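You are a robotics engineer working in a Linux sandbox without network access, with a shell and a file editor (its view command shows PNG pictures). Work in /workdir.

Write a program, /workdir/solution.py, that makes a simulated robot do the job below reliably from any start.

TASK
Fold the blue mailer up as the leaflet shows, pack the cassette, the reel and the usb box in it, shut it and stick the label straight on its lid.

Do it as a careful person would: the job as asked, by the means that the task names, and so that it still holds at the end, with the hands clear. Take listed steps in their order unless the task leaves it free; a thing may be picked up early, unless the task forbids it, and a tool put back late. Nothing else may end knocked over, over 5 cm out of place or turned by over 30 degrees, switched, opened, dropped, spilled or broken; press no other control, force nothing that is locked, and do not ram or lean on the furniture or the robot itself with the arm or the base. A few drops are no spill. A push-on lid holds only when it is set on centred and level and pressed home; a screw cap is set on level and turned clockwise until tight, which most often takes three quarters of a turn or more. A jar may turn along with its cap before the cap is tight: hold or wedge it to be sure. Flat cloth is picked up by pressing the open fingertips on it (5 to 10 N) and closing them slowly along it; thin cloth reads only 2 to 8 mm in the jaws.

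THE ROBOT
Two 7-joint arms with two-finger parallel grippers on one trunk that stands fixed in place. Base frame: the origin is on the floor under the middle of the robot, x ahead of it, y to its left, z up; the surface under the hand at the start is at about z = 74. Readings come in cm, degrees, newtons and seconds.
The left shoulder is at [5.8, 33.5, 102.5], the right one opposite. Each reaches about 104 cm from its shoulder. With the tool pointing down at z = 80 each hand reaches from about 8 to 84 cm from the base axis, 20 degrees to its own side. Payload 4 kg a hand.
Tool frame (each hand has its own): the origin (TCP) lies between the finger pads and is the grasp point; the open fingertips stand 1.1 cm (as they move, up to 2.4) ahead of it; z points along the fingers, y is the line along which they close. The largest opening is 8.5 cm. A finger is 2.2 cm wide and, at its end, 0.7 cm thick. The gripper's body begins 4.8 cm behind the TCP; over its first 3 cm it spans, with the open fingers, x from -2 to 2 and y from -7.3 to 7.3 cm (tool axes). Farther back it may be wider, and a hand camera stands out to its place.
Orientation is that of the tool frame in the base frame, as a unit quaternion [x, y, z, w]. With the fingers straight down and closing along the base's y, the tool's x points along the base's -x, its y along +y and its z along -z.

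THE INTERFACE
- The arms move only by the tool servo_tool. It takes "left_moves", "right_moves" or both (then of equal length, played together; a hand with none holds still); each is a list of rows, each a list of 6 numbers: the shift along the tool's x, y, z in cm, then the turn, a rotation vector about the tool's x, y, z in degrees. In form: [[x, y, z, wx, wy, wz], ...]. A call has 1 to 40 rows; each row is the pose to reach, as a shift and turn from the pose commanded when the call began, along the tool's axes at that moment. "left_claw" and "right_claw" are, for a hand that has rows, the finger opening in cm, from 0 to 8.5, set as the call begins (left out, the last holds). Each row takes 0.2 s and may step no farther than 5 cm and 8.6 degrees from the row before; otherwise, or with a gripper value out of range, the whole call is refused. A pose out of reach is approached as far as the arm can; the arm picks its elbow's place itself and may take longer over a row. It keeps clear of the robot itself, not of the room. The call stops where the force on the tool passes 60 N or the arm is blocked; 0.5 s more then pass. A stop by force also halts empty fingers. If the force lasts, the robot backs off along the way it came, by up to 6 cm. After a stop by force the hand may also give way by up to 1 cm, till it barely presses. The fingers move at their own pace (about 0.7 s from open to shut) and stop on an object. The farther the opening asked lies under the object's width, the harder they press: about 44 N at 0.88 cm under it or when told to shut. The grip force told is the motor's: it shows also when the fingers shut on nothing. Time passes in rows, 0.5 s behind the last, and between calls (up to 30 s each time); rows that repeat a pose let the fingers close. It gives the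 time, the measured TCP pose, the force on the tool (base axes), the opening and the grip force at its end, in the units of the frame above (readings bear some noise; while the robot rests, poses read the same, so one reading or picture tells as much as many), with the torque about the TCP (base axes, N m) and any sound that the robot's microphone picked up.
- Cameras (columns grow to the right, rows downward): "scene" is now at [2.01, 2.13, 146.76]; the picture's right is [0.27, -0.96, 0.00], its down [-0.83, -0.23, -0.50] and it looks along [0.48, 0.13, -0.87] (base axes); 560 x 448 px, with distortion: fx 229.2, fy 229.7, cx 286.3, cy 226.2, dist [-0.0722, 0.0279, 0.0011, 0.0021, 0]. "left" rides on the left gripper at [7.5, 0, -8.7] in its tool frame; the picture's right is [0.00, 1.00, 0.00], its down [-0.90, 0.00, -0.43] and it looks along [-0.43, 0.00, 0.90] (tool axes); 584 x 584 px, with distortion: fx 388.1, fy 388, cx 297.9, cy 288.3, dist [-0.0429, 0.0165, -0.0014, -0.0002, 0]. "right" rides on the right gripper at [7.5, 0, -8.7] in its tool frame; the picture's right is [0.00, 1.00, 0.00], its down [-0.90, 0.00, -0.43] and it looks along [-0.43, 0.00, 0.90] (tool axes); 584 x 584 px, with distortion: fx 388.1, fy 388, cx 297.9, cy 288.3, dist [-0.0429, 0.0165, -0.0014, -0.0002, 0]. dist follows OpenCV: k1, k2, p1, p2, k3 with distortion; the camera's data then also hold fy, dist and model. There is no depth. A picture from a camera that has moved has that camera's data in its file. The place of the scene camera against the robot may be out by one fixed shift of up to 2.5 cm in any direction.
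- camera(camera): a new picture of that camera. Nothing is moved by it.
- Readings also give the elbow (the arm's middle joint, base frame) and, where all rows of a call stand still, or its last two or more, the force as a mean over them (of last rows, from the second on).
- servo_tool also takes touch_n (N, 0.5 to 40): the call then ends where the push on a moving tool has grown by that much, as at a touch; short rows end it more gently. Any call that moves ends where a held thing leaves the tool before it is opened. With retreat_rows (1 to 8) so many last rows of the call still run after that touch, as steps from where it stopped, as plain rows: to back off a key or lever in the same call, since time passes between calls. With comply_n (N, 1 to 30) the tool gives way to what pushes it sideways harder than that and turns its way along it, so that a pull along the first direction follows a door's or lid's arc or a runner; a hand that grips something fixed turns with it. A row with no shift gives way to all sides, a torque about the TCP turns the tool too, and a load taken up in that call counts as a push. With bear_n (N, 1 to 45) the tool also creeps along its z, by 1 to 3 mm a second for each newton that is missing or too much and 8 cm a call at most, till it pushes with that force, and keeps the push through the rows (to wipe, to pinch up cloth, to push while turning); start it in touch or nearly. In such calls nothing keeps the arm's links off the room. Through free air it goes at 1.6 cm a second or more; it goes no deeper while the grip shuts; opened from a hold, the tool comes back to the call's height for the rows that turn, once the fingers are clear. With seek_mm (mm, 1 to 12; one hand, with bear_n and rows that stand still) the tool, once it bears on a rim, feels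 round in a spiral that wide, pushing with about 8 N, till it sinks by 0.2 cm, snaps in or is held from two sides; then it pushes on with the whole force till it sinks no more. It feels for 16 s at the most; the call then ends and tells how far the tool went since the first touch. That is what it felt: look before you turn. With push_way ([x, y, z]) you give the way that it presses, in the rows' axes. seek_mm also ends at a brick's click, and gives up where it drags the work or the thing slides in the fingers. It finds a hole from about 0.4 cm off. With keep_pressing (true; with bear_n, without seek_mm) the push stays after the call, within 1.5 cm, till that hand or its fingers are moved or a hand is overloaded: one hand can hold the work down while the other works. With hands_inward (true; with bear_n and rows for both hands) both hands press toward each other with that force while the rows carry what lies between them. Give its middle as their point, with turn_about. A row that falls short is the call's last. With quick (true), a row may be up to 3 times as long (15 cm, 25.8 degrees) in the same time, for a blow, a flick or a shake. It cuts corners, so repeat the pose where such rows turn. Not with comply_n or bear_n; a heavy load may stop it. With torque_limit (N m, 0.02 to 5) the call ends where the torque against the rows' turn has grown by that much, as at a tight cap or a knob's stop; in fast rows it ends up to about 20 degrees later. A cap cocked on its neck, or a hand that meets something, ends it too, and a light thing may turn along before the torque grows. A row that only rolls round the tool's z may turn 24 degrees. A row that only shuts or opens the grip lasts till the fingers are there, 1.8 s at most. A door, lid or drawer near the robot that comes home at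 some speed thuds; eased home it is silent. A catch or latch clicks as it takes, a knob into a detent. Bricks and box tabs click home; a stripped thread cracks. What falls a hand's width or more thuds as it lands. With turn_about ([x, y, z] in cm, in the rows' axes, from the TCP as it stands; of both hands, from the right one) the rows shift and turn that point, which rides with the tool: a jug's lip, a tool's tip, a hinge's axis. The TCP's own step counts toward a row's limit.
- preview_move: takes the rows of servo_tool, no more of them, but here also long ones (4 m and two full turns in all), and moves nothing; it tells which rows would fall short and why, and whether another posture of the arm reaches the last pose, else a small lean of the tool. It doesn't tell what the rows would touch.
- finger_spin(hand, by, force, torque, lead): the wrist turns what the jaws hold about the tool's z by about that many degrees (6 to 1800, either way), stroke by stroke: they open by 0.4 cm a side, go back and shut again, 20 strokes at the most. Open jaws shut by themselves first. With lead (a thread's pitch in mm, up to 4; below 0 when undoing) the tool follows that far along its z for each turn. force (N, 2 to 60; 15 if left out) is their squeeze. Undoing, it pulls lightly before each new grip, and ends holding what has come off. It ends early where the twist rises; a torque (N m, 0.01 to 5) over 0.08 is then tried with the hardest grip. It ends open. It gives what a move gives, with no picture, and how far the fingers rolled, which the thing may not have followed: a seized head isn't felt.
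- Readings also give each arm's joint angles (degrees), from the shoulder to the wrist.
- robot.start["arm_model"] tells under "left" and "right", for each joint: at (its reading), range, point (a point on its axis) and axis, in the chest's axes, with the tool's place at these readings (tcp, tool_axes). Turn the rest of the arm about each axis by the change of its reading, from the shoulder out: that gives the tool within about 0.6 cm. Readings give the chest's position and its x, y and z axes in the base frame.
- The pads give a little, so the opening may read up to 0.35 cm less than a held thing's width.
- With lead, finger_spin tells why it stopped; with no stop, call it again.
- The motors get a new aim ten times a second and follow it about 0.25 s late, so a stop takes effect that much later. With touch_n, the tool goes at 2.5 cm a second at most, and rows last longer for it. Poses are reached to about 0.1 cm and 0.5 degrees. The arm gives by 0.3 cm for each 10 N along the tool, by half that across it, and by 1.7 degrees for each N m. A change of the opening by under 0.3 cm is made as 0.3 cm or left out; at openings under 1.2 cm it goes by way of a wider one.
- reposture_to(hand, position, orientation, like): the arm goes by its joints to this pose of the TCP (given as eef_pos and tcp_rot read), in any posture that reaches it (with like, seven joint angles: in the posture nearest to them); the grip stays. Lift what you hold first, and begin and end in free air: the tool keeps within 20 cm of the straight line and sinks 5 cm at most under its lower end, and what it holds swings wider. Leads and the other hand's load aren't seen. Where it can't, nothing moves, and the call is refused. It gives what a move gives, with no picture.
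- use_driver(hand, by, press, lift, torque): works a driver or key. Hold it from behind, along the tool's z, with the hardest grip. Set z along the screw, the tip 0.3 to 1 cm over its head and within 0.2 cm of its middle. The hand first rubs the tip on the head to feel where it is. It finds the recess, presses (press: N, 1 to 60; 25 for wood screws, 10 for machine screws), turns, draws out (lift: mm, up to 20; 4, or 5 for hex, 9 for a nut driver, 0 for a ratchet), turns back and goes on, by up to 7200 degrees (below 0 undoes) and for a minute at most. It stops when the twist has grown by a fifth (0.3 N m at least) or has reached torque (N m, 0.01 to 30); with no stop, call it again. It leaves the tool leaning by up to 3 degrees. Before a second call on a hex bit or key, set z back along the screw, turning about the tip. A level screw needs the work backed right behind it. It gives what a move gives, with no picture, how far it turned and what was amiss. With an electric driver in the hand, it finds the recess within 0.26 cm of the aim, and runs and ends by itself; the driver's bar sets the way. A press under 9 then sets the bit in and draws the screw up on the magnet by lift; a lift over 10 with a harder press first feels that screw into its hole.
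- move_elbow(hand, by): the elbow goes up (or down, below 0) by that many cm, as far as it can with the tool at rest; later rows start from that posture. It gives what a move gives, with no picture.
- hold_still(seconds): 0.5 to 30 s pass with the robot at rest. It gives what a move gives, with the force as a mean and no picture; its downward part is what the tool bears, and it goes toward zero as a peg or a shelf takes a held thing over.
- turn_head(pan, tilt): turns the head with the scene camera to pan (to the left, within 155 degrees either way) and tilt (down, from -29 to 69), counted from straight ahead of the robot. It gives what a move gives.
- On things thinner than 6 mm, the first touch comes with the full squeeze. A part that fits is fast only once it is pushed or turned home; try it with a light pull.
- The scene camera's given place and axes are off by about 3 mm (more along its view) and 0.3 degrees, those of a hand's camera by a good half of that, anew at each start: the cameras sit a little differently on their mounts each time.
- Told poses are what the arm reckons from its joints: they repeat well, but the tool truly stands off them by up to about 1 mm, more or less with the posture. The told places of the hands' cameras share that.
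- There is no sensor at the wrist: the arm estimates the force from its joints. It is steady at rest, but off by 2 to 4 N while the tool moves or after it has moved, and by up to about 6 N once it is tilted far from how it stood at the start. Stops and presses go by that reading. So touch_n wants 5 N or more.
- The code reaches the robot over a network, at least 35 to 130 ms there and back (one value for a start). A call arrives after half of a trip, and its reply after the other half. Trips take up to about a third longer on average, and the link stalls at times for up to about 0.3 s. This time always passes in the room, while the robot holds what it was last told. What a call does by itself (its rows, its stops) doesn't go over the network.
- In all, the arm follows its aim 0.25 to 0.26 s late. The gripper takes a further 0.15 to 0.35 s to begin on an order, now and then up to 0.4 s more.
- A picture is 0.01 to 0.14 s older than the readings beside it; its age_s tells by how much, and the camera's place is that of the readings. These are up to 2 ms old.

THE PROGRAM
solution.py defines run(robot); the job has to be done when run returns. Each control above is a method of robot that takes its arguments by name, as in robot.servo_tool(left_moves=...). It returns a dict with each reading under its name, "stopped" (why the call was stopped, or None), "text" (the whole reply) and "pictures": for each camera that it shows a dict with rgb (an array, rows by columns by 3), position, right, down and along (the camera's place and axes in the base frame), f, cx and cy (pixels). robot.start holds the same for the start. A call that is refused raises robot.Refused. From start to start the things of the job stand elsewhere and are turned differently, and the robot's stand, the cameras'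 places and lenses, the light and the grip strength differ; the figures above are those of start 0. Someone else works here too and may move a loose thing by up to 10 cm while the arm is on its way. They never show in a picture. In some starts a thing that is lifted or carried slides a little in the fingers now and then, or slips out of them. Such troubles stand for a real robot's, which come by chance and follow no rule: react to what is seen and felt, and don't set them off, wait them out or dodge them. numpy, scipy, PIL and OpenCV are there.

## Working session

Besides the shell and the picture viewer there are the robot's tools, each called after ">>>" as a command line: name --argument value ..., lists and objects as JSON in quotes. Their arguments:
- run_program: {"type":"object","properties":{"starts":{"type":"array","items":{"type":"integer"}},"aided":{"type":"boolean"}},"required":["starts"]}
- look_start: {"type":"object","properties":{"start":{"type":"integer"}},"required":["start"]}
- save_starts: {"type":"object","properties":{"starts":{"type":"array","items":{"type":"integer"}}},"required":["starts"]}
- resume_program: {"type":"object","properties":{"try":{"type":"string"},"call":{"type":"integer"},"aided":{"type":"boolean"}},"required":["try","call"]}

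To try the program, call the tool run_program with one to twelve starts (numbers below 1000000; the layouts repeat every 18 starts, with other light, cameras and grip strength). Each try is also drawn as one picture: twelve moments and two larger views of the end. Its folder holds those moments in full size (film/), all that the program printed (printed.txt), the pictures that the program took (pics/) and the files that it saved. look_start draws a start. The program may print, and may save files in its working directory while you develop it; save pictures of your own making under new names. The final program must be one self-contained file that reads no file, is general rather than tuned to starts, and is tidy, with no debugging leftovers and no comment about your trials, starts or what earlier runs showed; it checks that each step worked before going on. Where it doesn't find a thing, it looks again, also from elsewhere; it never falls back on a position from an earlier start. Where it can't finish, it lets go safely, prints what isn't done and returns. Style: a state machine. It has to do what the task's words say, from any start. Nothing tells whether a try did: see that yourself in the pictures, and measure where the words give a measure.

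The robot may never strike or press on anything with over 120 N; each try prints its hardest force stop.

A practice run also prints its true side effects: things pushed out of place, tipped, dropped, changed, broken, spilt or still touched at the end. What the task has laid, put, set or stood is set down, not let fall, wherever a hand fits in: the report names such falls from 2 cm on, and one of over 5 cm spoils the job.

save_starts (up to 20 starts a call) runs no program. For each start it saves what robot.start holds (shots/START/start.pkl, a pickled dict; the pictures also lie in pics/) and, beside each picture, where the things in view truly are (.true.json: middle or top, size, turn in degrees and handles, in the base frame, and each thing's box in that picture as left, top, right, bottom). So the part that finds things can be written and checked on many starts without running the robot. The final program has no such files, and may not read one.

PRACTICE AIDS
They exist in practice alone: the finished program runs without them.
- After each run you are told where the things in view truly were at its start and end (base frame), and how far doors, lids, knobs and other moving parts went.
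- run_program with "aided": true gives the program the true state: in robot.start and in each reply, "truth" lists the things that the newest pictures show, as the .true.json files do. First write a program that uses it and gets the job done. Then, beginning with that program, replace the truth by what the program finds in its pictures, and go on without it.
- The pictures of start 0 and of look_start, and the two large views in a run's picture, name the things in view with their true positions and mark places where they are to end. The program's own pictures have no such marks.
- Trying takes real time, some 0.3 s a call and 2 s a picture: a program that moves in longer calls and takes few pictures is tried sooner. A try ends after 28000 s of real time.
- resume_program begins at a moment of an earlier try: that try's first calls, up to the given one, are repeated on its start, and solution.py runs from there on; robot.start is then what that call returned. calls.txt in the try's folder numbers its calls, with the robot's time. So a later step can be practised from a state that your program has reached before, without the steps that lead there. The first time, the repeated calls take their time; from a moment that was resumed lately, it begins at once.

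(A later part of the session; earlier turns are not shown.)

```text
truly, at the end (base frame, cm): blue mailer middle [45.5, -16.2, 74.1], turned -89.0 degrees; label middle [45.8, -18.4, 80.6], turned -89.0 degrees; blue mailer right wall top middle [45.7, -25.2, 80.6], turned to 91.0 degrees (shut 90.0, open 0.0); label feeder middle [53.5, 35.1, 77.7], turned -89.0 degrees; blue mailer right lid wing middle [45.8, -23.9, 78.1], turned to 101.8 degrees (shut 90.0, open 0.0); blue mailer right outer wall middle [45.7, -25.6, 77.4], turned to 89.6 degrees (shut 90.0, open 0.0); blue mailer right inner wall middle [45.7, -24.9, 77.4], turned to 88.4 degrees (shut 90.0, open 0.0); blue mailer right front ear middle [42.5, -25.3, 77.3], turned to 89.5 degrees (shut 90.0, open 0.0); blue mailer lid middle [45.6, -16.2, 80.4], turned to 91.5 degrees (shut 90.0, open 0.0); blue mailer back wall middle [51.1, -16.1, 77.4], turned to 90.9 degrees (shut 90.0, open 0.0); blue mailer front wall middle [39.9, -16.3, 77.4], turned to 89.4 degrees (shut 90.0, open 0.0); blue mailer tuck flap middle [40.2, -16.3, 77.3], turned to 88.1 degrees (shut 90.0, open 0.0); leaflet middle [73.8, 40.3, 87.3], turned -95.0 degrees; blue mailer left wall top middle [45.4, -7.2, 80.6], turned to 91.5 degrees (shut 90.0, open 0.0); blue mailer left lid wing middle [45.5, -8.5, 78.1], turned to 101.9 degrees (shut 90.0, open 0.0); blue mailer left inner wall middle [45.4, -7.6, 77.4], turned to 87.9 degrees (shut 90.0, open 0.0)
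truly, parts that move: blue mailer right front ear turns from 90 (shut) to 0 (open) degrees: -0 at the start, -76.5 to 154.6 on the way, 89.5 at the end; blue mailer right inner wall turns from 90 (shut) to 0 (open) degrees: 0 at the start, 0 to 103.7 on the way, 88.4 at the end; blue mailer left back ear turns from 90 (shut) to 0 (open) degrees: 0 at the start, -76.3 to 152.1 on the way, 89.5 at the end; blue mailer right wall top turns from 90 (shut) to 0 (open) degrees: 0 at the start, 0 to 94.4 on the way, 91 at the end; blue mailer left lid wing turns from 90 (shut) to 0 (open) degrees: 0 at the start, 0 to 172 on the way, 101.9 at the end; blue mailer right outer wall turns from 90 (shut) to 0 (open) degrees: -0 at the start, -0 to 90.4 on the way, 89.6 at the end; blue mailer left inner wall turns from 90 (shut) to 0 (open) degrees: 0 at the start, 0 to 109 on the way, 87.9 at the end; blue mailer left wall top turns from 90 (shut) to 0 (open) degrees: 0 at the start, 0 to 98.3 on the way, 91.5 at the end
Trying to clear the items away and turn the blank square to the robot: the reel has moved from under the fingers

start 230: the program ran to its end; ended at 908 s after 431 calls; force stops 0; side effects: none; picture: runs/076_start230/film.png
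truly, at the start (base frame, cm): blue mailer middle [52.3, 4.8, 74.1], turned -123.0 degrees; cassette middle [59.8, -31.7, 74.8], turned 130.0 degrees; blue mailer inside top [52.6, 4.6, 74.3], turned -123.0 degrees; reel middle [52.3, -18.3, 74.8], turned 63.0 degrees; usb box middle [70.5, -22.6, 74.8], turned -99.0 degrees; label middle [50.3, 38.8, 81.5], turned -72.0 degrees; blue mailer left front ear middle [51.1, 19.3, 74.1], turned to -0.0 degrees (shut 90.0, open 0.0); blue mailer left outer wall middle [59.1, 15.5, 74.1], turned to -0.0 degrees (shut 90.0, open 0.0); blue mailer front wall middle [44.8, 9.6, 74.1], turned to 0.0 degrees (shut 90.0, open 0.0); blue mailer left wall top middle [61.0, 18.5, 74.1], turned to 0.0 degrees (shut 90.0, open 0.0); blue mailer left inner wall middle [62.9, 21.4, 74.1], turned to 0.0 degrees (shut 90.0, open 0.0); blue mailer left back ear middle [65.9, 9.8, 74.1], turned to 0.0 degrees (shut 90.0, open 0.0); blue mailer back wall middle [59.8, 0.0, 74.1], turned to -0.0 degrees (shut 90.0, open 0.0); blue mailer right front ear middle [38.7, -0.1, 74.1], turned to -0.0 degrees (shut 90.0, open 0.0); blue mailer right inner wall middle [41.6, -11.8, 74.1], turned to 0.0 degrees (shut 90.0, open 0.0); blue mailer right back ear middle [53.5, -9.6, 74.1], turned to 0.0 degrees (shut 90.0, open 0.0)
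truly, at the end (base frame, cm): label middle [46.1, -7.9, 80.6], turned -89.0 degrees; label feeder middle [53.8, 40.0, 77.7], turned -72.0 degrees; blue mailer right wall top middle [46.1, -15.0, 80.6], turned to 91.8 degrees (shut 90.0, open 0.0); blue mailer right outer wall middle [46.1, -15.3, 77.4], turned to 89.6 degrees (shut 90.0, open 0.0); blue mailer right inner wall middle [46.1, -14.6, 77.4], turned to 87.6 degrees (shut 90.0, open 0.0); blue mailer right front ear middle [42.9, -15.0, 77.3], turned to 89.5 degrees (shut 90.0, open 0.0); blue mailer right lid wing middle [46.2, -13.6, 78.1], turned to 102.0 degrees (shut 90.0, open 0.0); leaflet middle [73.1, 50.0, 87.3], turned -90.0 degrees; blue mailer lid middle [46.0, -5.9, 80.4], turned to 91.4 degrees (shut 90.0, open 0.0); blue mailer left wall top middle [45.9, 3.1, 80.6], turned to 91.6 degrees (shut 90.0, open 0.0); blue mailer front wall middle [40.3, -6.0, 77.4], turned to 89.4 degrees (shut 90.0, open 0.0); blue mailer back wall middle [51.6, -5.9, 77.4], turned to 91.0 degrees (shut 90.0, open 0.0); blue mailer tuck flap middle [40.6, -6.0, 77.3], turned to 88.2 degrees (shut 90.0, open 0.0); blue mailer left outer wall middle [45.9, 3.4, 77.4], turned to 89.6 degrees (shut 90.0, open 0.0); blue mailer left front ear middle [42.8, 3.1, 77.3], turned to 89.5 degrees (shut 90.0, open 0.0); blue mailer left inner wall middle [45.9, 2.7, 77.4], turned to 87.8 degrees (shut 90.0, open 0.0)
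truly, parts that move: blue mailer left front ear turns from 90 (shut) to 0 (open) degrees: -0 at the start, -76.7 to 154.6 on the way, 89.5 at the end; blue mailer left outer wall turns from 90 (shut) to 0 (open) degrees: -0 at the start, -0 to 90.4 on the way, 89.6 at the end; blue mailer front wall turns from 90 (shut) to 0 (open) degrees: 0 at the start, 0 to 160.6 on the way, 89.4 at the end; blue mailer left wall top turns from 90 (shut) to 0 (open) degrees: 0 at the start, 0 to 98.2 on the way, 91.6 at the end; blue mailer left inner wall turns from 90 (shut) to 0 (open) degrees: 0 at the start, 0 to 108.6 on the way, 87.8 at the end; blue mailer left back ear turns from 90 (shut) to 0 (open) degrees: 0 at the start, -74.6 to 151.8 on the way, 89.5 at the end; blue mailer back wall turns from 90 (shut) to 0 (open) degrees: -0 at the start, -0 to 160 on the way, 91 at the end; blue mailer right front ear turns from 90 (shut) to 0 (open) degrees: -0 at the start, -76.7 to 151.4 on the way, 89.5 at the end

start 231: the program ran to its end; ended at 926 s after 428 calls; force stops 0; side effects: none; picture: runs/076_start231/film.png
truly, at the start (base frame, cm): blue mailer middle [39.0, -4.8, 74.1], turned -103.0 degrees; cassette middle [52.5, -30.5, 74.8], turned -63.0 degrees; blue mailer inside top [39.4, -4.9, 74.3], turned -103.0 degrees; reel middle [57.5, -41.0, 74.8], turned 33.0 degrees; usb box middle [68.9, -38.3, 74.8], turned -83.0 degrees; label middle [45.4, 32.8, 81.5], turned -98.0 degrees; blue mailer left back ear middle [50.1, 4.5, 74.1], turned to 0.0 degrees (shut 90.0, open 0.0); blue mailer left inner wall middle [43.4, 14.4, 74.1], turned to 0.0 degrees (shut 90.0, open 0.0); blue mailer left wall top middle [42.6, 11.0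, 74.1], turned to 0.0 degrees (shut 90.0, open 0.0); blue mailer left lid wing middle [58.6, 1.6, 74.1], turned to 0.0 degrees (shut 90.0, open 0.0); blue mailer left outer wall middle [41.8, 7.5, 74.1], turned to -0.0 degrees (shut 90.0, open 0.0); label feeder middle [49.1, 32.2, 77.7], turned -98.0 degrees; blue mailer back wall middle [47.7, -6.8, 74.1], turned to -0.0 degrees (shut 90.0, open 0.0); blue mailer left front ear middle [33.0, 8.4, 74.1], turned to -0.0 degrees (shut 90.0, open 0.0); blue mailer lid middle [56.2, -8.7, 74.1], turned to -0.0 degrees (shut 90.0, open 0.0); leaflet middle [67.4, 36.6, 87.3], turned -89.0 degrees
truly, at the end (base frame, cm): blue mailer middle [45.4, -19.8, 74.1], turned -90.0 degrees; label middle [45.6, -21.9, 80.6], turned -90.0 degrees; blue mailer right wall top middle [45.4, -28.8, 80.6], turned to 91.4 degrees (shut 90.0, open 0.0); label feeder middle [49.1, 32.2, 77.7], turned -98.0 degrees; blue mailer right lid wing middle [45.6, -27.5, 78.1], turned to 101.8 degrees (shut 90.0, open 0.0); blue mailer right outer wall middle [45.5, -29.1, 77.4], turned to 89.6 degrees (shut 90.0, open 0.0); blue mailer right inner wall middle [45.4, -28.4, 77.4], turned to 88.0 degrees (shut 90.0, open 0.0); blue mailer right front ear middle [42.3, -28.8, 77.3], turned to 89.5 degrees (shut 90.0, open 0.0); blue mailer lid middle [45.5, -19.8, 80.4], turned to 91.5 degrees (shut 90.0, open 0.0); leaflet middle [67.4, 36.6, 87.3], turned -89.0 degrees; blue mailer back wall middle [51.0, -19.8, 77.4], turned to 90.9 degrees (shut 90.0, open 0.0); blue mailer front wall middle [39.7, -19.8, 77.4], turned to 89.4 degrees (shut 90.0, open 0.0); blue mailer tuck flap middle [40.1, -19.8, 77.3], turned to 88.1 degrees (shut 90.0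, open 0.0); blue mailer left wall top middle [45.4, -10.8, 80.6], turned to 91.9 degrees (shut 90.0, open 0.0); blue mailer left lid wing middle [45.6, -12.1, 78.1], turned to 101.9 degrees (shut 90.0, open 0.0); blue mailer left inner wall middle [45.4, -11.2, 77.4], turned to 87.5 degrees (shut 90.0, open 0.0)
truly, parts that move: blue mailer left back ear turns from 90 (shut) to 0 (open) degrees: 0 at the start, -75.9 to 152.4 on the way, 89.5 at the end; blue mailer left inner wall turns from 90 (shut) to 0 (open) degrees: 0 at the start, 0 to 101.2 on the way, 87.5 at the end; blue mailer left wall top turns from 90 (shut) to 0 (open) degrees: 0 at the start, 0 to 97.9 on the way, 91.9 at the end; blue mailer left lid wing turns from 90 (shut) to 0 (open) degrees: 0 at the start, 0 to 172 on the way, 101.9 at the end; blue mailer left outer wall turns from 90 (shut) to 0 (open) degrees: -0 at the start, -0 to 90.4 on the way, 89.6 at the end; blue mailer back wall turns from 90 (shut) to 0 (open) degrees: -0 at the start, -0 to 160.4 on the way, 90.9 at the end; blue mailer left front ear turns from 90 (shut) to 0 (open) degrees: -0 at the start, -76.2 to 153.1 on the way, 89.5 at the end; blue mailer lid turns from 90 (shut) to 0 (open) degrees: -0 at the start, -45 to 91.5 on the way, 91.5 at the end

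start 232: the program ran to its end; ended at 1037 s after 523 calls; force stops 0; side effects: none; picture: runs/076_start232/film.png
truly, at the start (base frame, cm): blue mailer middle [50.7, 6.7, 74.2], turned -157.0 degrees; cassette middle [45.8, -29.1, 74.8], turned 154.0 degrees; blue mailer inside top [50.9, 6.3, 74.3], turned -157.0 degrees; reel middle [59.2, -32.9, 74.8], turned -157.0 degrees; usb box middle [70.4, -24.0, 74.8], turned -135.0 degrees; label middle [35.7, 29.3, 81.5], turned -102.0 degrees; label feeder middle [39.4, 28.6, 77.7], turned -102.0 degrees; blue mailer front wall middle [47.2, 14.8, 74.2], turned to -0.0 degrees (shut 90.0, open 0.0); blue mailer right front ear middle [36.7, 10.2, 74.2], turned to -0.0 degrees (shut 90.0, open 0.0); blue mailer right outer wall middle [39.1, 1.7, 74.2], turned to 0.0 degrees (shut 90.0, open 0.0); blue mailer left front ear middle [57.8, 19.3, 74.2], turned to -0.0 degrees (shut 90.0, open 0.0); blue mailer right wall top middle [35.8, 0.3, 74.2], turned to -0.0 degrees (shut 90.0, open 0.0); blue mailer right lid wing middle [48.0, -13.7, 74.2], turned to -0.0 degrees (shut 90.0, open 0.0); blue mailer left outer wall middle [62.3, 11.7, 74.2], turned to 0.0 degrees (shut 90.0, open 0.0); blue mailer right inner wall middle [32.6, -1.1, 74.2], turned to -0.0 degrees (shut 90.0, open 0.0); blue mailer back wall middle [54.2, -1.5, 74.2], turned to -0.0 degrees (shut 90.0, open 0.0)
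truly, at the end (base frame, cm): blue mailer middle [45.7, -13.6, 74.1], turned -88.0 degrees; label middle [45.8, -15.7, 80.6], turned -88.0 degrees; blue mailer right wall top middle [45.9, -22.6, 80.6], turned to 91.6 degrees (shut 90.0, open 0.0); label feeder middle [39.4, 28.6, 77.7], turned -102.0 degrees; blue mailer right outer wall middle [45.9, -22.9, 77.4], turned to 89.6 degrees (shut 90.0, open 0.0); blue mailer right lid wing middle [46.0, -21.2, 78.1], turned to 102.1 degrees (shut 90.0, open 0.0); blue mailer right inner wall middle [45.9, -22.2, 77.4], turned to 87.8 degrees (shut 90.0, open 0.0); blue mailer right front ear middle [42.8, -22.7, 77.3], turned to 89.5 degrees (shut 90.0, open 0.0); leaflet middle [66.7, 46.2, 87.3], turned -94.0 degrees; blue mailer lid middle [45.7, -13.6, 80.4], turned to 91.5 degrees (shut 90.0, open 0.0); blue mailer front wall middle [40.0, -13.7, 77.4], turned to 89.4 degrees (shut 90.0, open 0.0); blue mailer tuck flap middle [40.3, -13.7, 77.3], turned to 88.1 degrees (shut 90.0, open 0.0); blue mailer back wall middle [51.3, -13.4, 77.4], turned to 91.0 degrees (shut 90.0, open 0.0); blue mailer left wall top middle [45.4, -4.5, 80.6], turned to 91.7 degrees (shut 90.0, open 0.0); blue mailer left lid wing middle [45.6, -5.8, 78.1], turned to 101.9 degrees (shut 90.0, open 0.0); blue mailer left inner wall middle [45.4, -4.9, 77.4], turned to 87.7 degrees (shut 90.0, open 0.0)
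truly, parts that move: blue mailer front wall turns from 90 (shut) to 0 (open) degrees: -0 at the start, -0 to 160.8 on the way, 89.4 at the end; blue mailer right front ear turns from 90 (shut) to 0 (open) degrees: -0 at the start, -77.2 to 152.4 on the way, 89.5 at the end; blue mailer right outer wall turns from 90 (shut) to 0 (open) degrees: 0 at the start, 0 to 90.4 on the way, 89.6 at the end; blue mailer left front ear turns from 90 (shut) to 0 (open) degrees: -0 at the start, -77.2 to 152.7 on the way, 89.5 at the end; blue mailer right wall top turns from 90 (shut) to 0 (open) degrees: -0 at the start, -0 to 97.5 on the way, 91.6 at the end; blue mailer right lid wing turns from 90 (shut) to 0 (open) degrees: -0 at the start, -0 to 172 on the way, 102.1 at the end; blue mailer left outer wall turns from 90 (shut) to 0 (open) degrees: 0 at the start, 0 to 90.4 on the way, 89.6 at the end; blue mailer right inner wall turns from 90 (shut) to 0 (open) degrees: -0 at the start, -0 to 102.2 on the way, 87.8 at the end
Trying to clear the items away and turn the blank square to the robot: the usb box has moved from under the fingers

start 233: the program ran to its end; ended at 1007 s after 473 calls; force stops 0; side effects: none; picture: runs/076_start233/film.png
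truly, at the start (base frame, cm): blue mailer middle [50.9, -5.8, 74.1], turned -119.0 degrees; cassette middle [78.4, -16.9, 75.1], turned 6.0 degrees; blue mailer inside top [51.2, -6.0, 74.3], turned -119.0 degrees; reel middle [52.9, -30.0, 74.8], turned 21.0 degrees; usb box middle [73.3, -26.0, 75.1], turned 134.0 degrees; label middle [40.5, 36.3, 81.5], turned -97.0 degrees; blue mailer right inner wall middle [41.4, -23.1, 74.1], turned to 0.0 degrees (shut 90.0, open 0.0); blue mailer right wall top middle [43.1, -20.0, 74.1], turned to 0.0 degrees (shut 90.0, open 0.0); blue mailer right back ear middle [53.0, -20.1, 74.1], turned to -0.0 degrees (shut 90.0, open 0.0); blue mailer right outer wall middle [44.8, -16.9, 74.1], turned to -0.0 degrees (shut 90.0, open 0.0); blue mailer right lid wing middle [61.3, -23.6, 74.2], turned to 0.0 degrees (shut 90.0, open 0.0); blue mailer left front ear middle [48.7, 8.5, 74.1], turned to -0.0 degrees (shut 90.0, open 0.0); blue mailer right front ear middle [37.7, -11.7, 74.1], turned to -0.0 degrees (shut 90.0, open 0.0); blue mailer front wall middle [43.1, -1.6, 74.1], turned to 0.0 degrees (shut 90.0, open 0.0); blue mailer left outer wall middle [56.9, 5.2, 74.1], turned to -0.0 degrees (shut 90.0, open 0.0); blue mailer back wall middle [58.7, -10.1, 74.1], turned to -0.0 degrees (shut 90.0, open 0.0)
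truly, at the end (base frame, cm): blue mailer middle [45.5, -14.5, 74.1], turned -89.0 degrees; label middle [45.4, -16.6, 80.6], turned -89.0 degrees; blue mailer right wall top middle [45.6, -23.5, 80.6], turned to 91.5 degrees (shut 90.0, open 0.0); label feeder middle [44.2, 35.9, 77.7], turned -97.0 degrees; blue mailer right outer wall middle [45.6, -23.9, 77.4], turned to 89.6 degrees (shut 90.0, open 0.0); blue mailer right lid wing middle [45.8, -22.2, 78.1], turned to 101.6 degrees (shut 90.0, open 0.0); blue mailer right inner wall middle [45.6, -23.1, 77.4], turned to 87.9 degrees (shut 90.0, open 0.0); blue mailer right front ear middle [42.5, -23.6, 77.3], turned to 89.5 degrees (shut 90.0, open 0.0); blue mailer lid middle [45.6, -14.5, 80.4], turned to 91.5 degrees (shut 90.0, open 0.0); leaflet middle [68.1, 42.5, 87.3], turned -77.0 degrees; blue mailer back wall middle [51.1, -14.4, 77.4], turned to 90.9 degrees (shut 90.0, open 0.0); blue mailer front wall middle [39.8, -14.6, 77.4], turned to 89.4 degrees (shut 90.0, open 0.0); blue mailer tuck flap middle [40.2, -14.6, 77.3], turned to 88.1 degrees (shut 90.0, open 0.0); blue mailer left wall top middle [45.4, -5.5, 80.6], turned to 91.1 degrees (shut 90.0, open 0.0); blue mailer left lid wing middle [45.6, -6.8, 78.1], turned to 101.8 degrees (shut 90.0, open 0.0); blue mailer left inner wall middle [45.4, -5.9, 77.4], turned to 88.3 degrees (shut 90.0, open 0.0)
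truly, parts that move: blue mailer right inner wall turns from 90 (shut) to 0 (open) degrees: 0 at the start, 0 to 107.9 on the way, 87.9 at the end; blue mailer right wall top turns from 90 (shut) to 0 (open) degrees: 0 at the start, 0 to 94.7 on the way, 91.5 at the end; blue mailer right back ear turns from 90 (shut) to 0 (open) degrees: -0 at the start, -77.4 to 151.7 on the way, 89.5 at the end; blue mailer right outer wall turns from 90 (shut) to 0 (open) degrees: -0 at the start, -0 to 90.4 on the way, 89.6 at the end; blue mailer right lid wing turns from 90 (shut) to 0 (open) degrees: 0 at the start, 0 to 172 on the way, 101.6 at the end; blue mailer left front ear turns from 90 (shut) to 0 (open) degrees: -0 at the start, -76.9 to 153.8 on the way, 89.5 at the end; blue mailer right front ear turns from 90 (shut) to 0 (open) degrees: -0 at the start, -76.9 to 151.3 on the way, 89.5 at the end; blue mailer front wall turns from 90 (shut) to 0 (open) degrees: 0 at the start, -0.2 to 160.7 on the way, 89.4 at the end

start 234: the program ran to its end; ended at 987 s after 478 calls; force stops 0; side effects: none; picture: runs/076_start234/film.png
truly, at the start (base frame, cm): blue mailer middle [36.4, 7.8, 74.1], turned -84.0 degrees; cassette middle [72.3, -25.6, 74.8], turned -89.0 degrees; blue mailer inside top [36.7, 7.9, 74.3], turned -84.0 degrees; reel middle [40.7, -22.5, 74.8], turned 64.0 degrees; usb box middle [55.3, -14.8, 74.8], turned 44.0 degrees; label middle [41.5, 45.1, 81.5], turned -111.0 degrees; blue mailer left lid wing middle [52.8, 20.3, 74.1], turned to 0.0 degrees (shut 90.0, open 0.0); blue mailer left back ear middle [43.8, 20.2, 74.1], turned to 0.0 degrees (shut 90.0, open 0.0); blue mailer lid middle [53.9, 9.7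, 74.1], turned to -0.0 degrees (shut 90.0, open 0.0); blue mailer back wall middle [45.2, 8.8, 74.1], turned to -0.0 degrees (shut 90.0, open 0.0); blue mailer tuck flap middle [62.2, 10.6, 74.1], turned to -0.0 degrees (shut 90.0, open 0.0); blue mailer right inner wall middle [38.5, -11.8, 74.1], turned to 0.0 degrees (shut 90.0, open 0.0); blue mailer left outer wall middle [35.0, 20.4, 74.1], turned to -0.0 degrees (shut 90.0, open 0.0); blue mailer right back ear middle [46.3, -2.7, 74.1], turned to 0.0 degrees (shut 90.0, open 0.0); blue mailer right wall top middle [38.1, -8.3, 74.1], turned to 0.0 degrees (shut 90.0, open 0.0); blue mailer left wall top middle [34.6, 23.9, 74.1], turned to 0.0 degrees (shut 90.0, open 0.0)
truly, at the end (base frame, cm): label middle [46.0, -10.1, 80.6], turned -88.0 degrees; label feeder middle [45.0, 43.8, 77.7], turned -111.0 degrees; blue mailer right wall top middle [46.1, -16.9, 80.6], turned to 91.3 degrees (shut 90.0, open 0.0); leaflet middle [64.3, 48.5, 87.3], turned -91.0 degrees; blue mailer right outer wall middle [46.1, -17.3, 77.4], turned to 89.6 degrees (shut 90.0, open 0.0); blue mailer right inner wall middle [46.1, -16.5, 77.4], turned to 88.0 degrees (shut 90.0, open 0.0); blue mailer right front ear middle [42.9, -17.0, 77.3], turned to 89.5 degrees (shut 90.0, open 0.0); blue mailer right lid wing middle [46.2, -15.6, 78.1], turned to 101.9 degrees (shut 90.0, open 0.0); blue mailer lid middle [45.9, -7.9, 80.4], turned to 91.5 degrees (shut 90.0, open 0.0); blue mailer front wall middle [40.1, -8.1, 77.4], turned to 89.4 degrees (shut 90.0, open 0.0); blue mailer tuck flap middle [40.4, -8.1, 77.3], turned to 88.1 degrees (shut 90.0, open 0.0); blue mailer back wall middle [51.4, -7.8, 77.4], turned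 to 90.9 degrees (shut 90.0, open 0.0); blue mailer left wall top middle [45.6, 1.1, 80.6], turned to 91.3 degrees (shut 90.0, open 0.0); blue mailer left outer wall middle [45.6, 1.4, 77.4], turned to 89.6 degrees (shut 90.0, open 0.0); blue mailer left inner wall middle [45.6, 0.7, 77.4], turned to 88.1 degrees (shut 90.0, open 0.0); blue mailer left front ear middle [42.4, 1.0, 77.3], turned to 89.5 degrees (shut 90.0, open 0.0)
truly, parts that move: blue mailer left lid wing turns from 90 (shut) to 0 (open) degrees: 0 at the start, 0 to 172 on the way, 101.8 at the end; blue mailer left back ear turns from 90 (shut) to 0 (open) degrees: 0 at the start, -75.3 to 150.7 on the way, 89.5 at the end; blue mailer lid turns from 90 (shut) to 0 (open) degrees: -0 at the start, -44.8 to 91.5 on the way, 91.5 at the end; blue mailer back wall turns from 90 (shut) to 0 (open) degrees: -0 at the start, -0 to 160.2 on the way, 90.9 at the end; blue mailer tuck flap turns from 90 (shut) to 0 (open) degrees: -0 at the start, -0.4 to 115 on the way, 88.1 at the end; blue mailer right inner wall turns from 90 (shut) to 0 (open) degrees: 0 at the start, 0 to 109 on the way, 88 at the end; blue mailer left outer wall turns from 90 (shut) to 0 (open) degrees: -0 at the start, -0 to 90.4 on the way, 89.6 at the end; blue mailer right back ear turns from 90 (shut) to 0 (open) degrees: 0 at the start, -75.3 to 152.1 on the way, 89.5 at the end
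Trying to pack the cassette, the reel and the usb box: the cassette has moved from under the fingers

start 235: the program ran to its end; ended at 982 s after 460 calls; force stops 0; side effects: none; picture: runs/076_start235/film.png
truly, at the start (base frame, cm): blue mailer middle [48.9, -8.1, 74.2], turned 163.0 degrees; cassette middle [38.9, -42.5, 74.8], turned 170.0 degrees; blue mailer inside top [48.8, -8.4, 74.3], turned 163.0 degrees; reel middle [71.0, -36.7, 74.8], turned -152.0 degrees; usb box middle [59.0, -37.0, 74.8], turned -112.0 degrees; label middle [37.2, 26.6, 81.5], turned -89.0 degrees; blue mailer front wall middle [51.5, 0.4, 74.2], turned to -0.0 degrees (shut 90.0, open 0.0); blue mailer right front ear middle [40.5, 3.7, 74.2], turned to -0.0 degrees (shut 90.0, open 0.0); blue mailer left front ear middle [62.5, -3.1, 74.2], turned to -0.0 degrees (shut 90.0, open 0.0); label feeder middle [40.9, 26.7, 77.7], turned -89.0 degrees; blue mailer right outer wall middle [36.9, -4.3, 74.2], turned to 0.0 degrees (shut 90.0, open 0.0); leaflet middle [63.1, 36.7, 87.3], turned -92.0 degrees; blue mailer left outer wall middle [60.9, -11.8, 74.2], turned to 0.0 degrees (shut 90.0, open 0.0); blue mailer right wall top middle [33.4, -3.2, 74.2], turned to -0.0 degrees (shut 90.0, open 0.0); blue mailer left wall top middle [64.3, -12.9, 74.2], turned to -0.0 degrees (shut 90.0, open 0.0); blue mailer tuck flap middle [41.2, -32.9, 74.1], turned to 0.0 degrees (shut 90.0, open 0.0)
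truly, at the end (base frame, cm): blue mailer middle [45.8, -18.7, 74.1], turned -89.0 degrees; label middle [45.9, -20.7, 80.6], turned -89.0 degrees; blue mailer right wall top middle [45.9, -27.8, 80.6], turned to 91.6 degrees (shut 90.0, open 0.0); blue mailer right lid wing middle [46.0, -26.5, 78.1], turned to 101.8 degrees (shut 90.0, open 0.0); leaflet middle [63.3, 36.7, 87.3], turned -91.0 degrees; blue mailer right outer wall middle [45.9, -28.1, 77.4], turned to 89.6 degrees (shut 90.0, open 0.0); blue mailer right inner wall middle [45.9, -27.4, 77.4], turned to 87.8 degrees (shut 90.0, open 0.0); blue mailer right front ear middle [42.8, -27.8, 77.3], turned to 89.5 degrees (shut 90.0, open 0.0); label feeder middle [40.9, 26.7, 77.7], turned -89.0 degrees; blue mailer lid middle [45.9, -18.7, 80.4], turned to 91.5 degrees (shut 90.0, open 0.0); blue mailer back wall middle [51.4, -18.7, 77.4], turned to 90.9 degrees (shut 90.0, open 0.0); blue mailer front wall middle [40.1, -18.8, 77.4], turned to 89.4 degrees (shut 90.0, open 0.0); blue mailer tuck flap middle [40.4, -18.8, 77.3], turned to 88.1 degrees (shut 90.0, open 0.0); blue mailer left wall top middle [45.7, -9.7, 80.6], turned to 91.3 degrees (shut 90.0, open 0.0); blue mailer left lid wing middle [45.9, -11.0, 78.1], turned to 101.9 degrees (shut 90.0, open 0.0); blue mailer left inner wall middle [45.7, -10.1, 77.4], turned to 88.1 degrees (shut 90.0, open 0.0)
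truly, parts that move: blue mailer front wall turns from 90 (shut) to 0 (open) degrees: -0 at the start, -0 to 160.6 on the way, 89.4 at the end; blue mailer right front ear turns from 90 (shut) to 0 (open) degrees: -0 at the start, -76.5 to 151.7 on the way, 89.5 at the end; blue mailer left front ear turns from 90 (shut) to 0 (open) degrees: -0 at the start, -76.5 to 153.8 on the way, 89.5 at the end; blue mailer right outer wall turns from 90 (shut) to 0 (open) degrees: 0 at the start, 0 to 90.4 on the way, 89.6 at the end; blue mailer left outer wall turns from 90 (shut) to 0 (open) degrees: 0 at the start, 0 to 90.4 on the way, 89.6 at the end; blue mailer right wall top turns from 90 (shut) to 0 (open) degrees: -0 at the start, -0 to 94.5 on the way, 91.6 at the end; blue mailer left wall top turns from 90 (shut) to 0 (open) degrees: -0 at the start, -0 to 98.1 on the way, 91.3 at the end; blue mailer tuck flap turns from 90 (shut) to 0 (open) degrees: 0 at the start, -0.3 to 115 on the way, 88.1 at the end
```

```bash
cd /workdir; md5sum solution.py; wc -l solution.py; ls runs | tail -15; cat dev/pics.py; ls runs/076_start235; ls runs/076_start235/pics | tail -40
```

```text
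b30e10d94bb3eedb56a93c498f13a7ea  solution.py
1951 solution.py
075_start213
075_start215
075_start223
076_start224
076_start225
076_start226
076_start227
076_start228
076_start229
076_start230
076_start231
076_start232
076_start233
076_start234
076_start235
import sys,cv2,glob,numpy as np
run=glob.glob(f'/workdir/runs/{sys.argv[1]}*')[0]; ims=[]
W=int(sys.argv[2])
for a in sys.argv[3:]:
    fs=sorted(glob.glob(f'{run}/pics/{int(a):03d}_*.png')) if a.isdigit() else sorted(glob.glob(f'{run}/{a}'))
    for f in fs:
        im=cv2.imread(f); im=cv2.resize(im,(W,W*7//8)); cv2.putText(im,f.split('/')[-1][:-4],(5,20),0,0.6,(0,0,255),2); ims.append(im)
n=max(1,1500//W)
while len(ims)%n: ims.append(ims[0]*0)
cv2.imwrite('/workdir/pics/s.png',np.vstack([np.hstack(ims[i:i+n]) for i in range(0,len(ims),n)]))
calls.txt
film
film.png
pics
printed.txt
solution.py
399_left.json
399_left.png
400_right.json
400_right.png
415_scene.json
415_scene.png
416_left.json
416_left.png
417_right.json
417_right.png
434_scene.json
434_scene.png
435_left.json
435_left.png
436_right.json
436_right.png
441_scene.json
441_scene.png
443_left.json
443_left.png
445_left.json
445_left.png
454_left.json
454_left.png
458_left.json
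458_left.png
467_scene.json
467_scene.png
468_left.json
468_left.png
469_right.json
469_right.png
491_scene.json
491_scene.png
492_left.json
492_left.png
493_right.json
493_right.png
495_left.json
495_left.png
```

View /workdir/runs/076_start235/film.png

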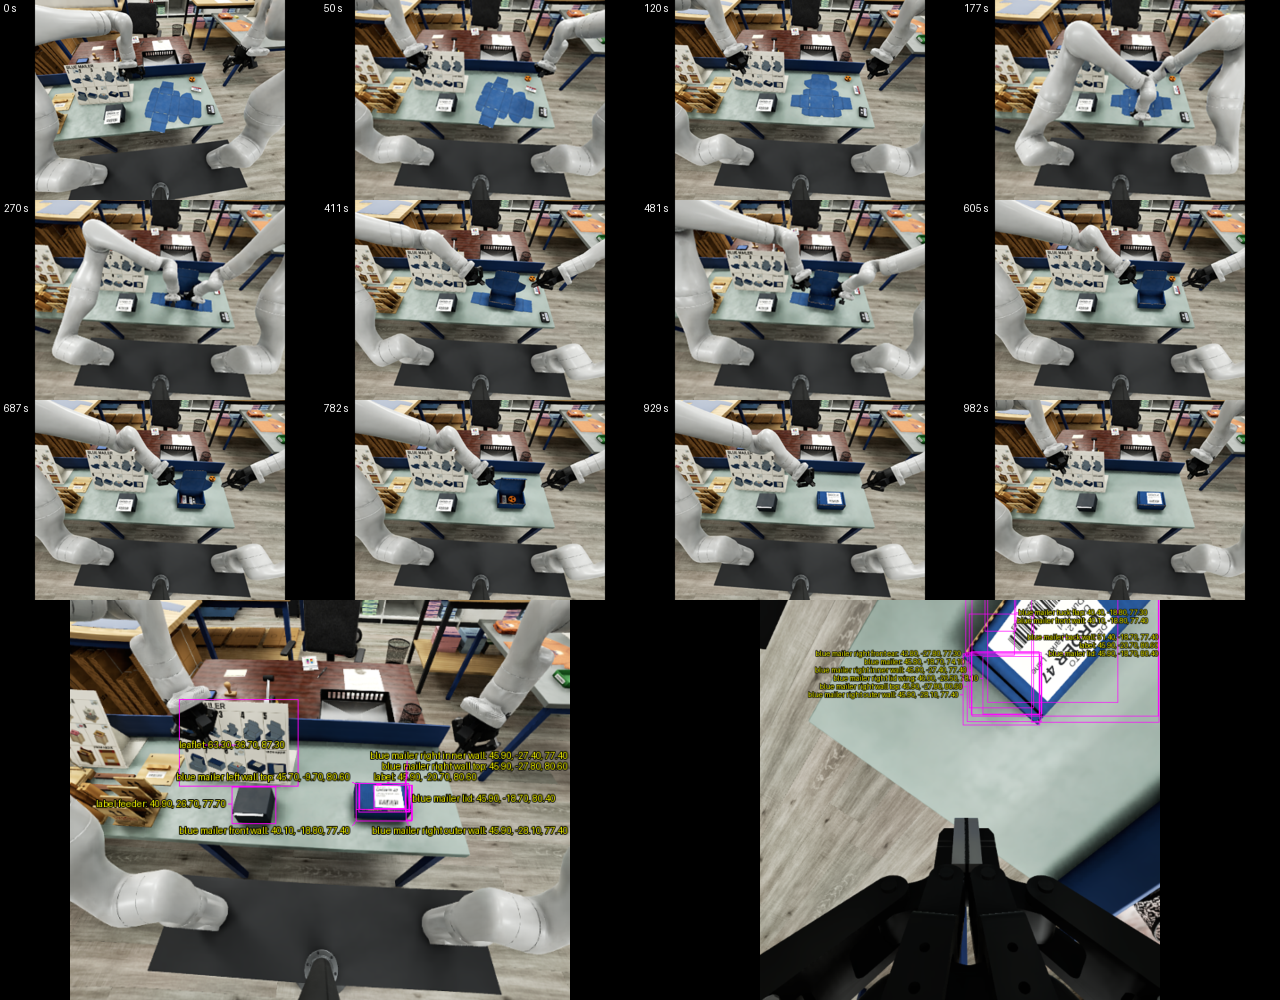

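```bash
cd /workdir; for s in $(seq 224 235); do echo "== $s  $(md5sum < runs/076_start$s/solution.py)"; cat runs/076_start$s/printed.txt | head -30; done; tail -130 runs/076_start235/calls.txt | cut -c1-140 | head -60
```

```text
== 224  b30e10d94bb3eedb56a93c498f13a7ea  -
== 225  b30e10d94bb3eedb56a93c498f13a7ea  -
== 226  b30e10d94bb3eedb56a93c498f13a7ea  -
Trying to clear the items away and turn the blank square to the robot: the cassette has moved from under the fingers
== 227  b30e10d94bb3eedb56a93c498f13a7ea  -
Trying to clear the items away and turn the blank square to the robot: the reel has moved from under the fingers
== 228  b30e10d94bb3eedb56a93c498f13a7ea  -
Trying to clear the items away and turn the blank square to the robot: the usb box has moved from under the fingers
== 229  b30e10d94bb3eedb56a93c498f13a7ea  -
Trying to clear the items away and turn the blank square to the robot: the reel has moved from under the fingers
== 230  b30e10d94bb3eedb56a93c498f13a7ea  -
== 231  b30e10d94bb3eedb56a93c498f13a7ea  -
== 232  b30e10d94bb3eedb56a93c498f13a7ea  -
Trying to clear the items away and turn the blank square to the robot: the usb box has moved from under the fingers
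== 233  b30e10d94bb3eedb56a93c498f13a7ea  -
== 234  b30e10d94bb3eedb56a93c498f13a7ea  -
Trying to pack the cassette, the reel and the usb box: the cassette has moved from under the fingers
== 235  b30e10d94bb3eedb56a93c498f13a7ea  -
331 715.1 s servo_tool
332 721.6 s servo_tool
333 724.6 s servo_tool
334 726.5 s servo_tool
335 730.3 s servo_tool
336 735.8 s hold_still
337 738.6 s servo_tool
338 740.3 s servo_tool
339 741.7 s servo_tool
340 743.2 s servo_tool
341 745.5 s servo_tool
342 748.6 s servo_tool
343 748.8 s camera
344 748.8 s camera
345 748.9 s camera
346 753.9 s servo_tool
347 756.2 s servo_tool
348 759.1 s servo_tool
349 761.5 s servo_tool
350 762.4 s servo_tool
351 763.9 s servo_tool
352 765.3 s servo_tool
353 771.9 s hold_still
354 773.1 s servo_tool
355 774.4 s servo_tool
356 776.8 s servo_tool
357 778.5 s servo_tool
358 780.1 s servo_tool
359 782.4 s servo_tool
360 782.5 s camera
361 782.5 s camera
362 782.6 s camera
363 788.2 s servo_tool
364 790.6 s servo_tool
365 793.7 s servo_tool
366 796.0 s servo_tool
367 797.0 s servo_tool
368 798.5 s servo_tool
369 800.0 s servo_tool
370 806.5 s hold_still
371 807.8 s servo_tool
372 809.0 s servo_tool
373 812.0 s servo_tool
374 813.6 s servo_tool
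375 815.1 s servo_tool
376 818.2 s servo_tool
377 818.3 s camera
378 818.3 s camera
379 818.4 s camera
380 823.7 s servo_tool
381 824.9 s servo_tool
382 828.0 s servo_tool
383 833.5 s servo_tool
384 834.6 s servo_tool
385 836.2 s servo_tool
386 844.3 s servo_tool
387 845.5 s servo_tool
388 846.4 s servo_tool
389 847.6 s servo_tool
390 849.7 s servo_tool
```

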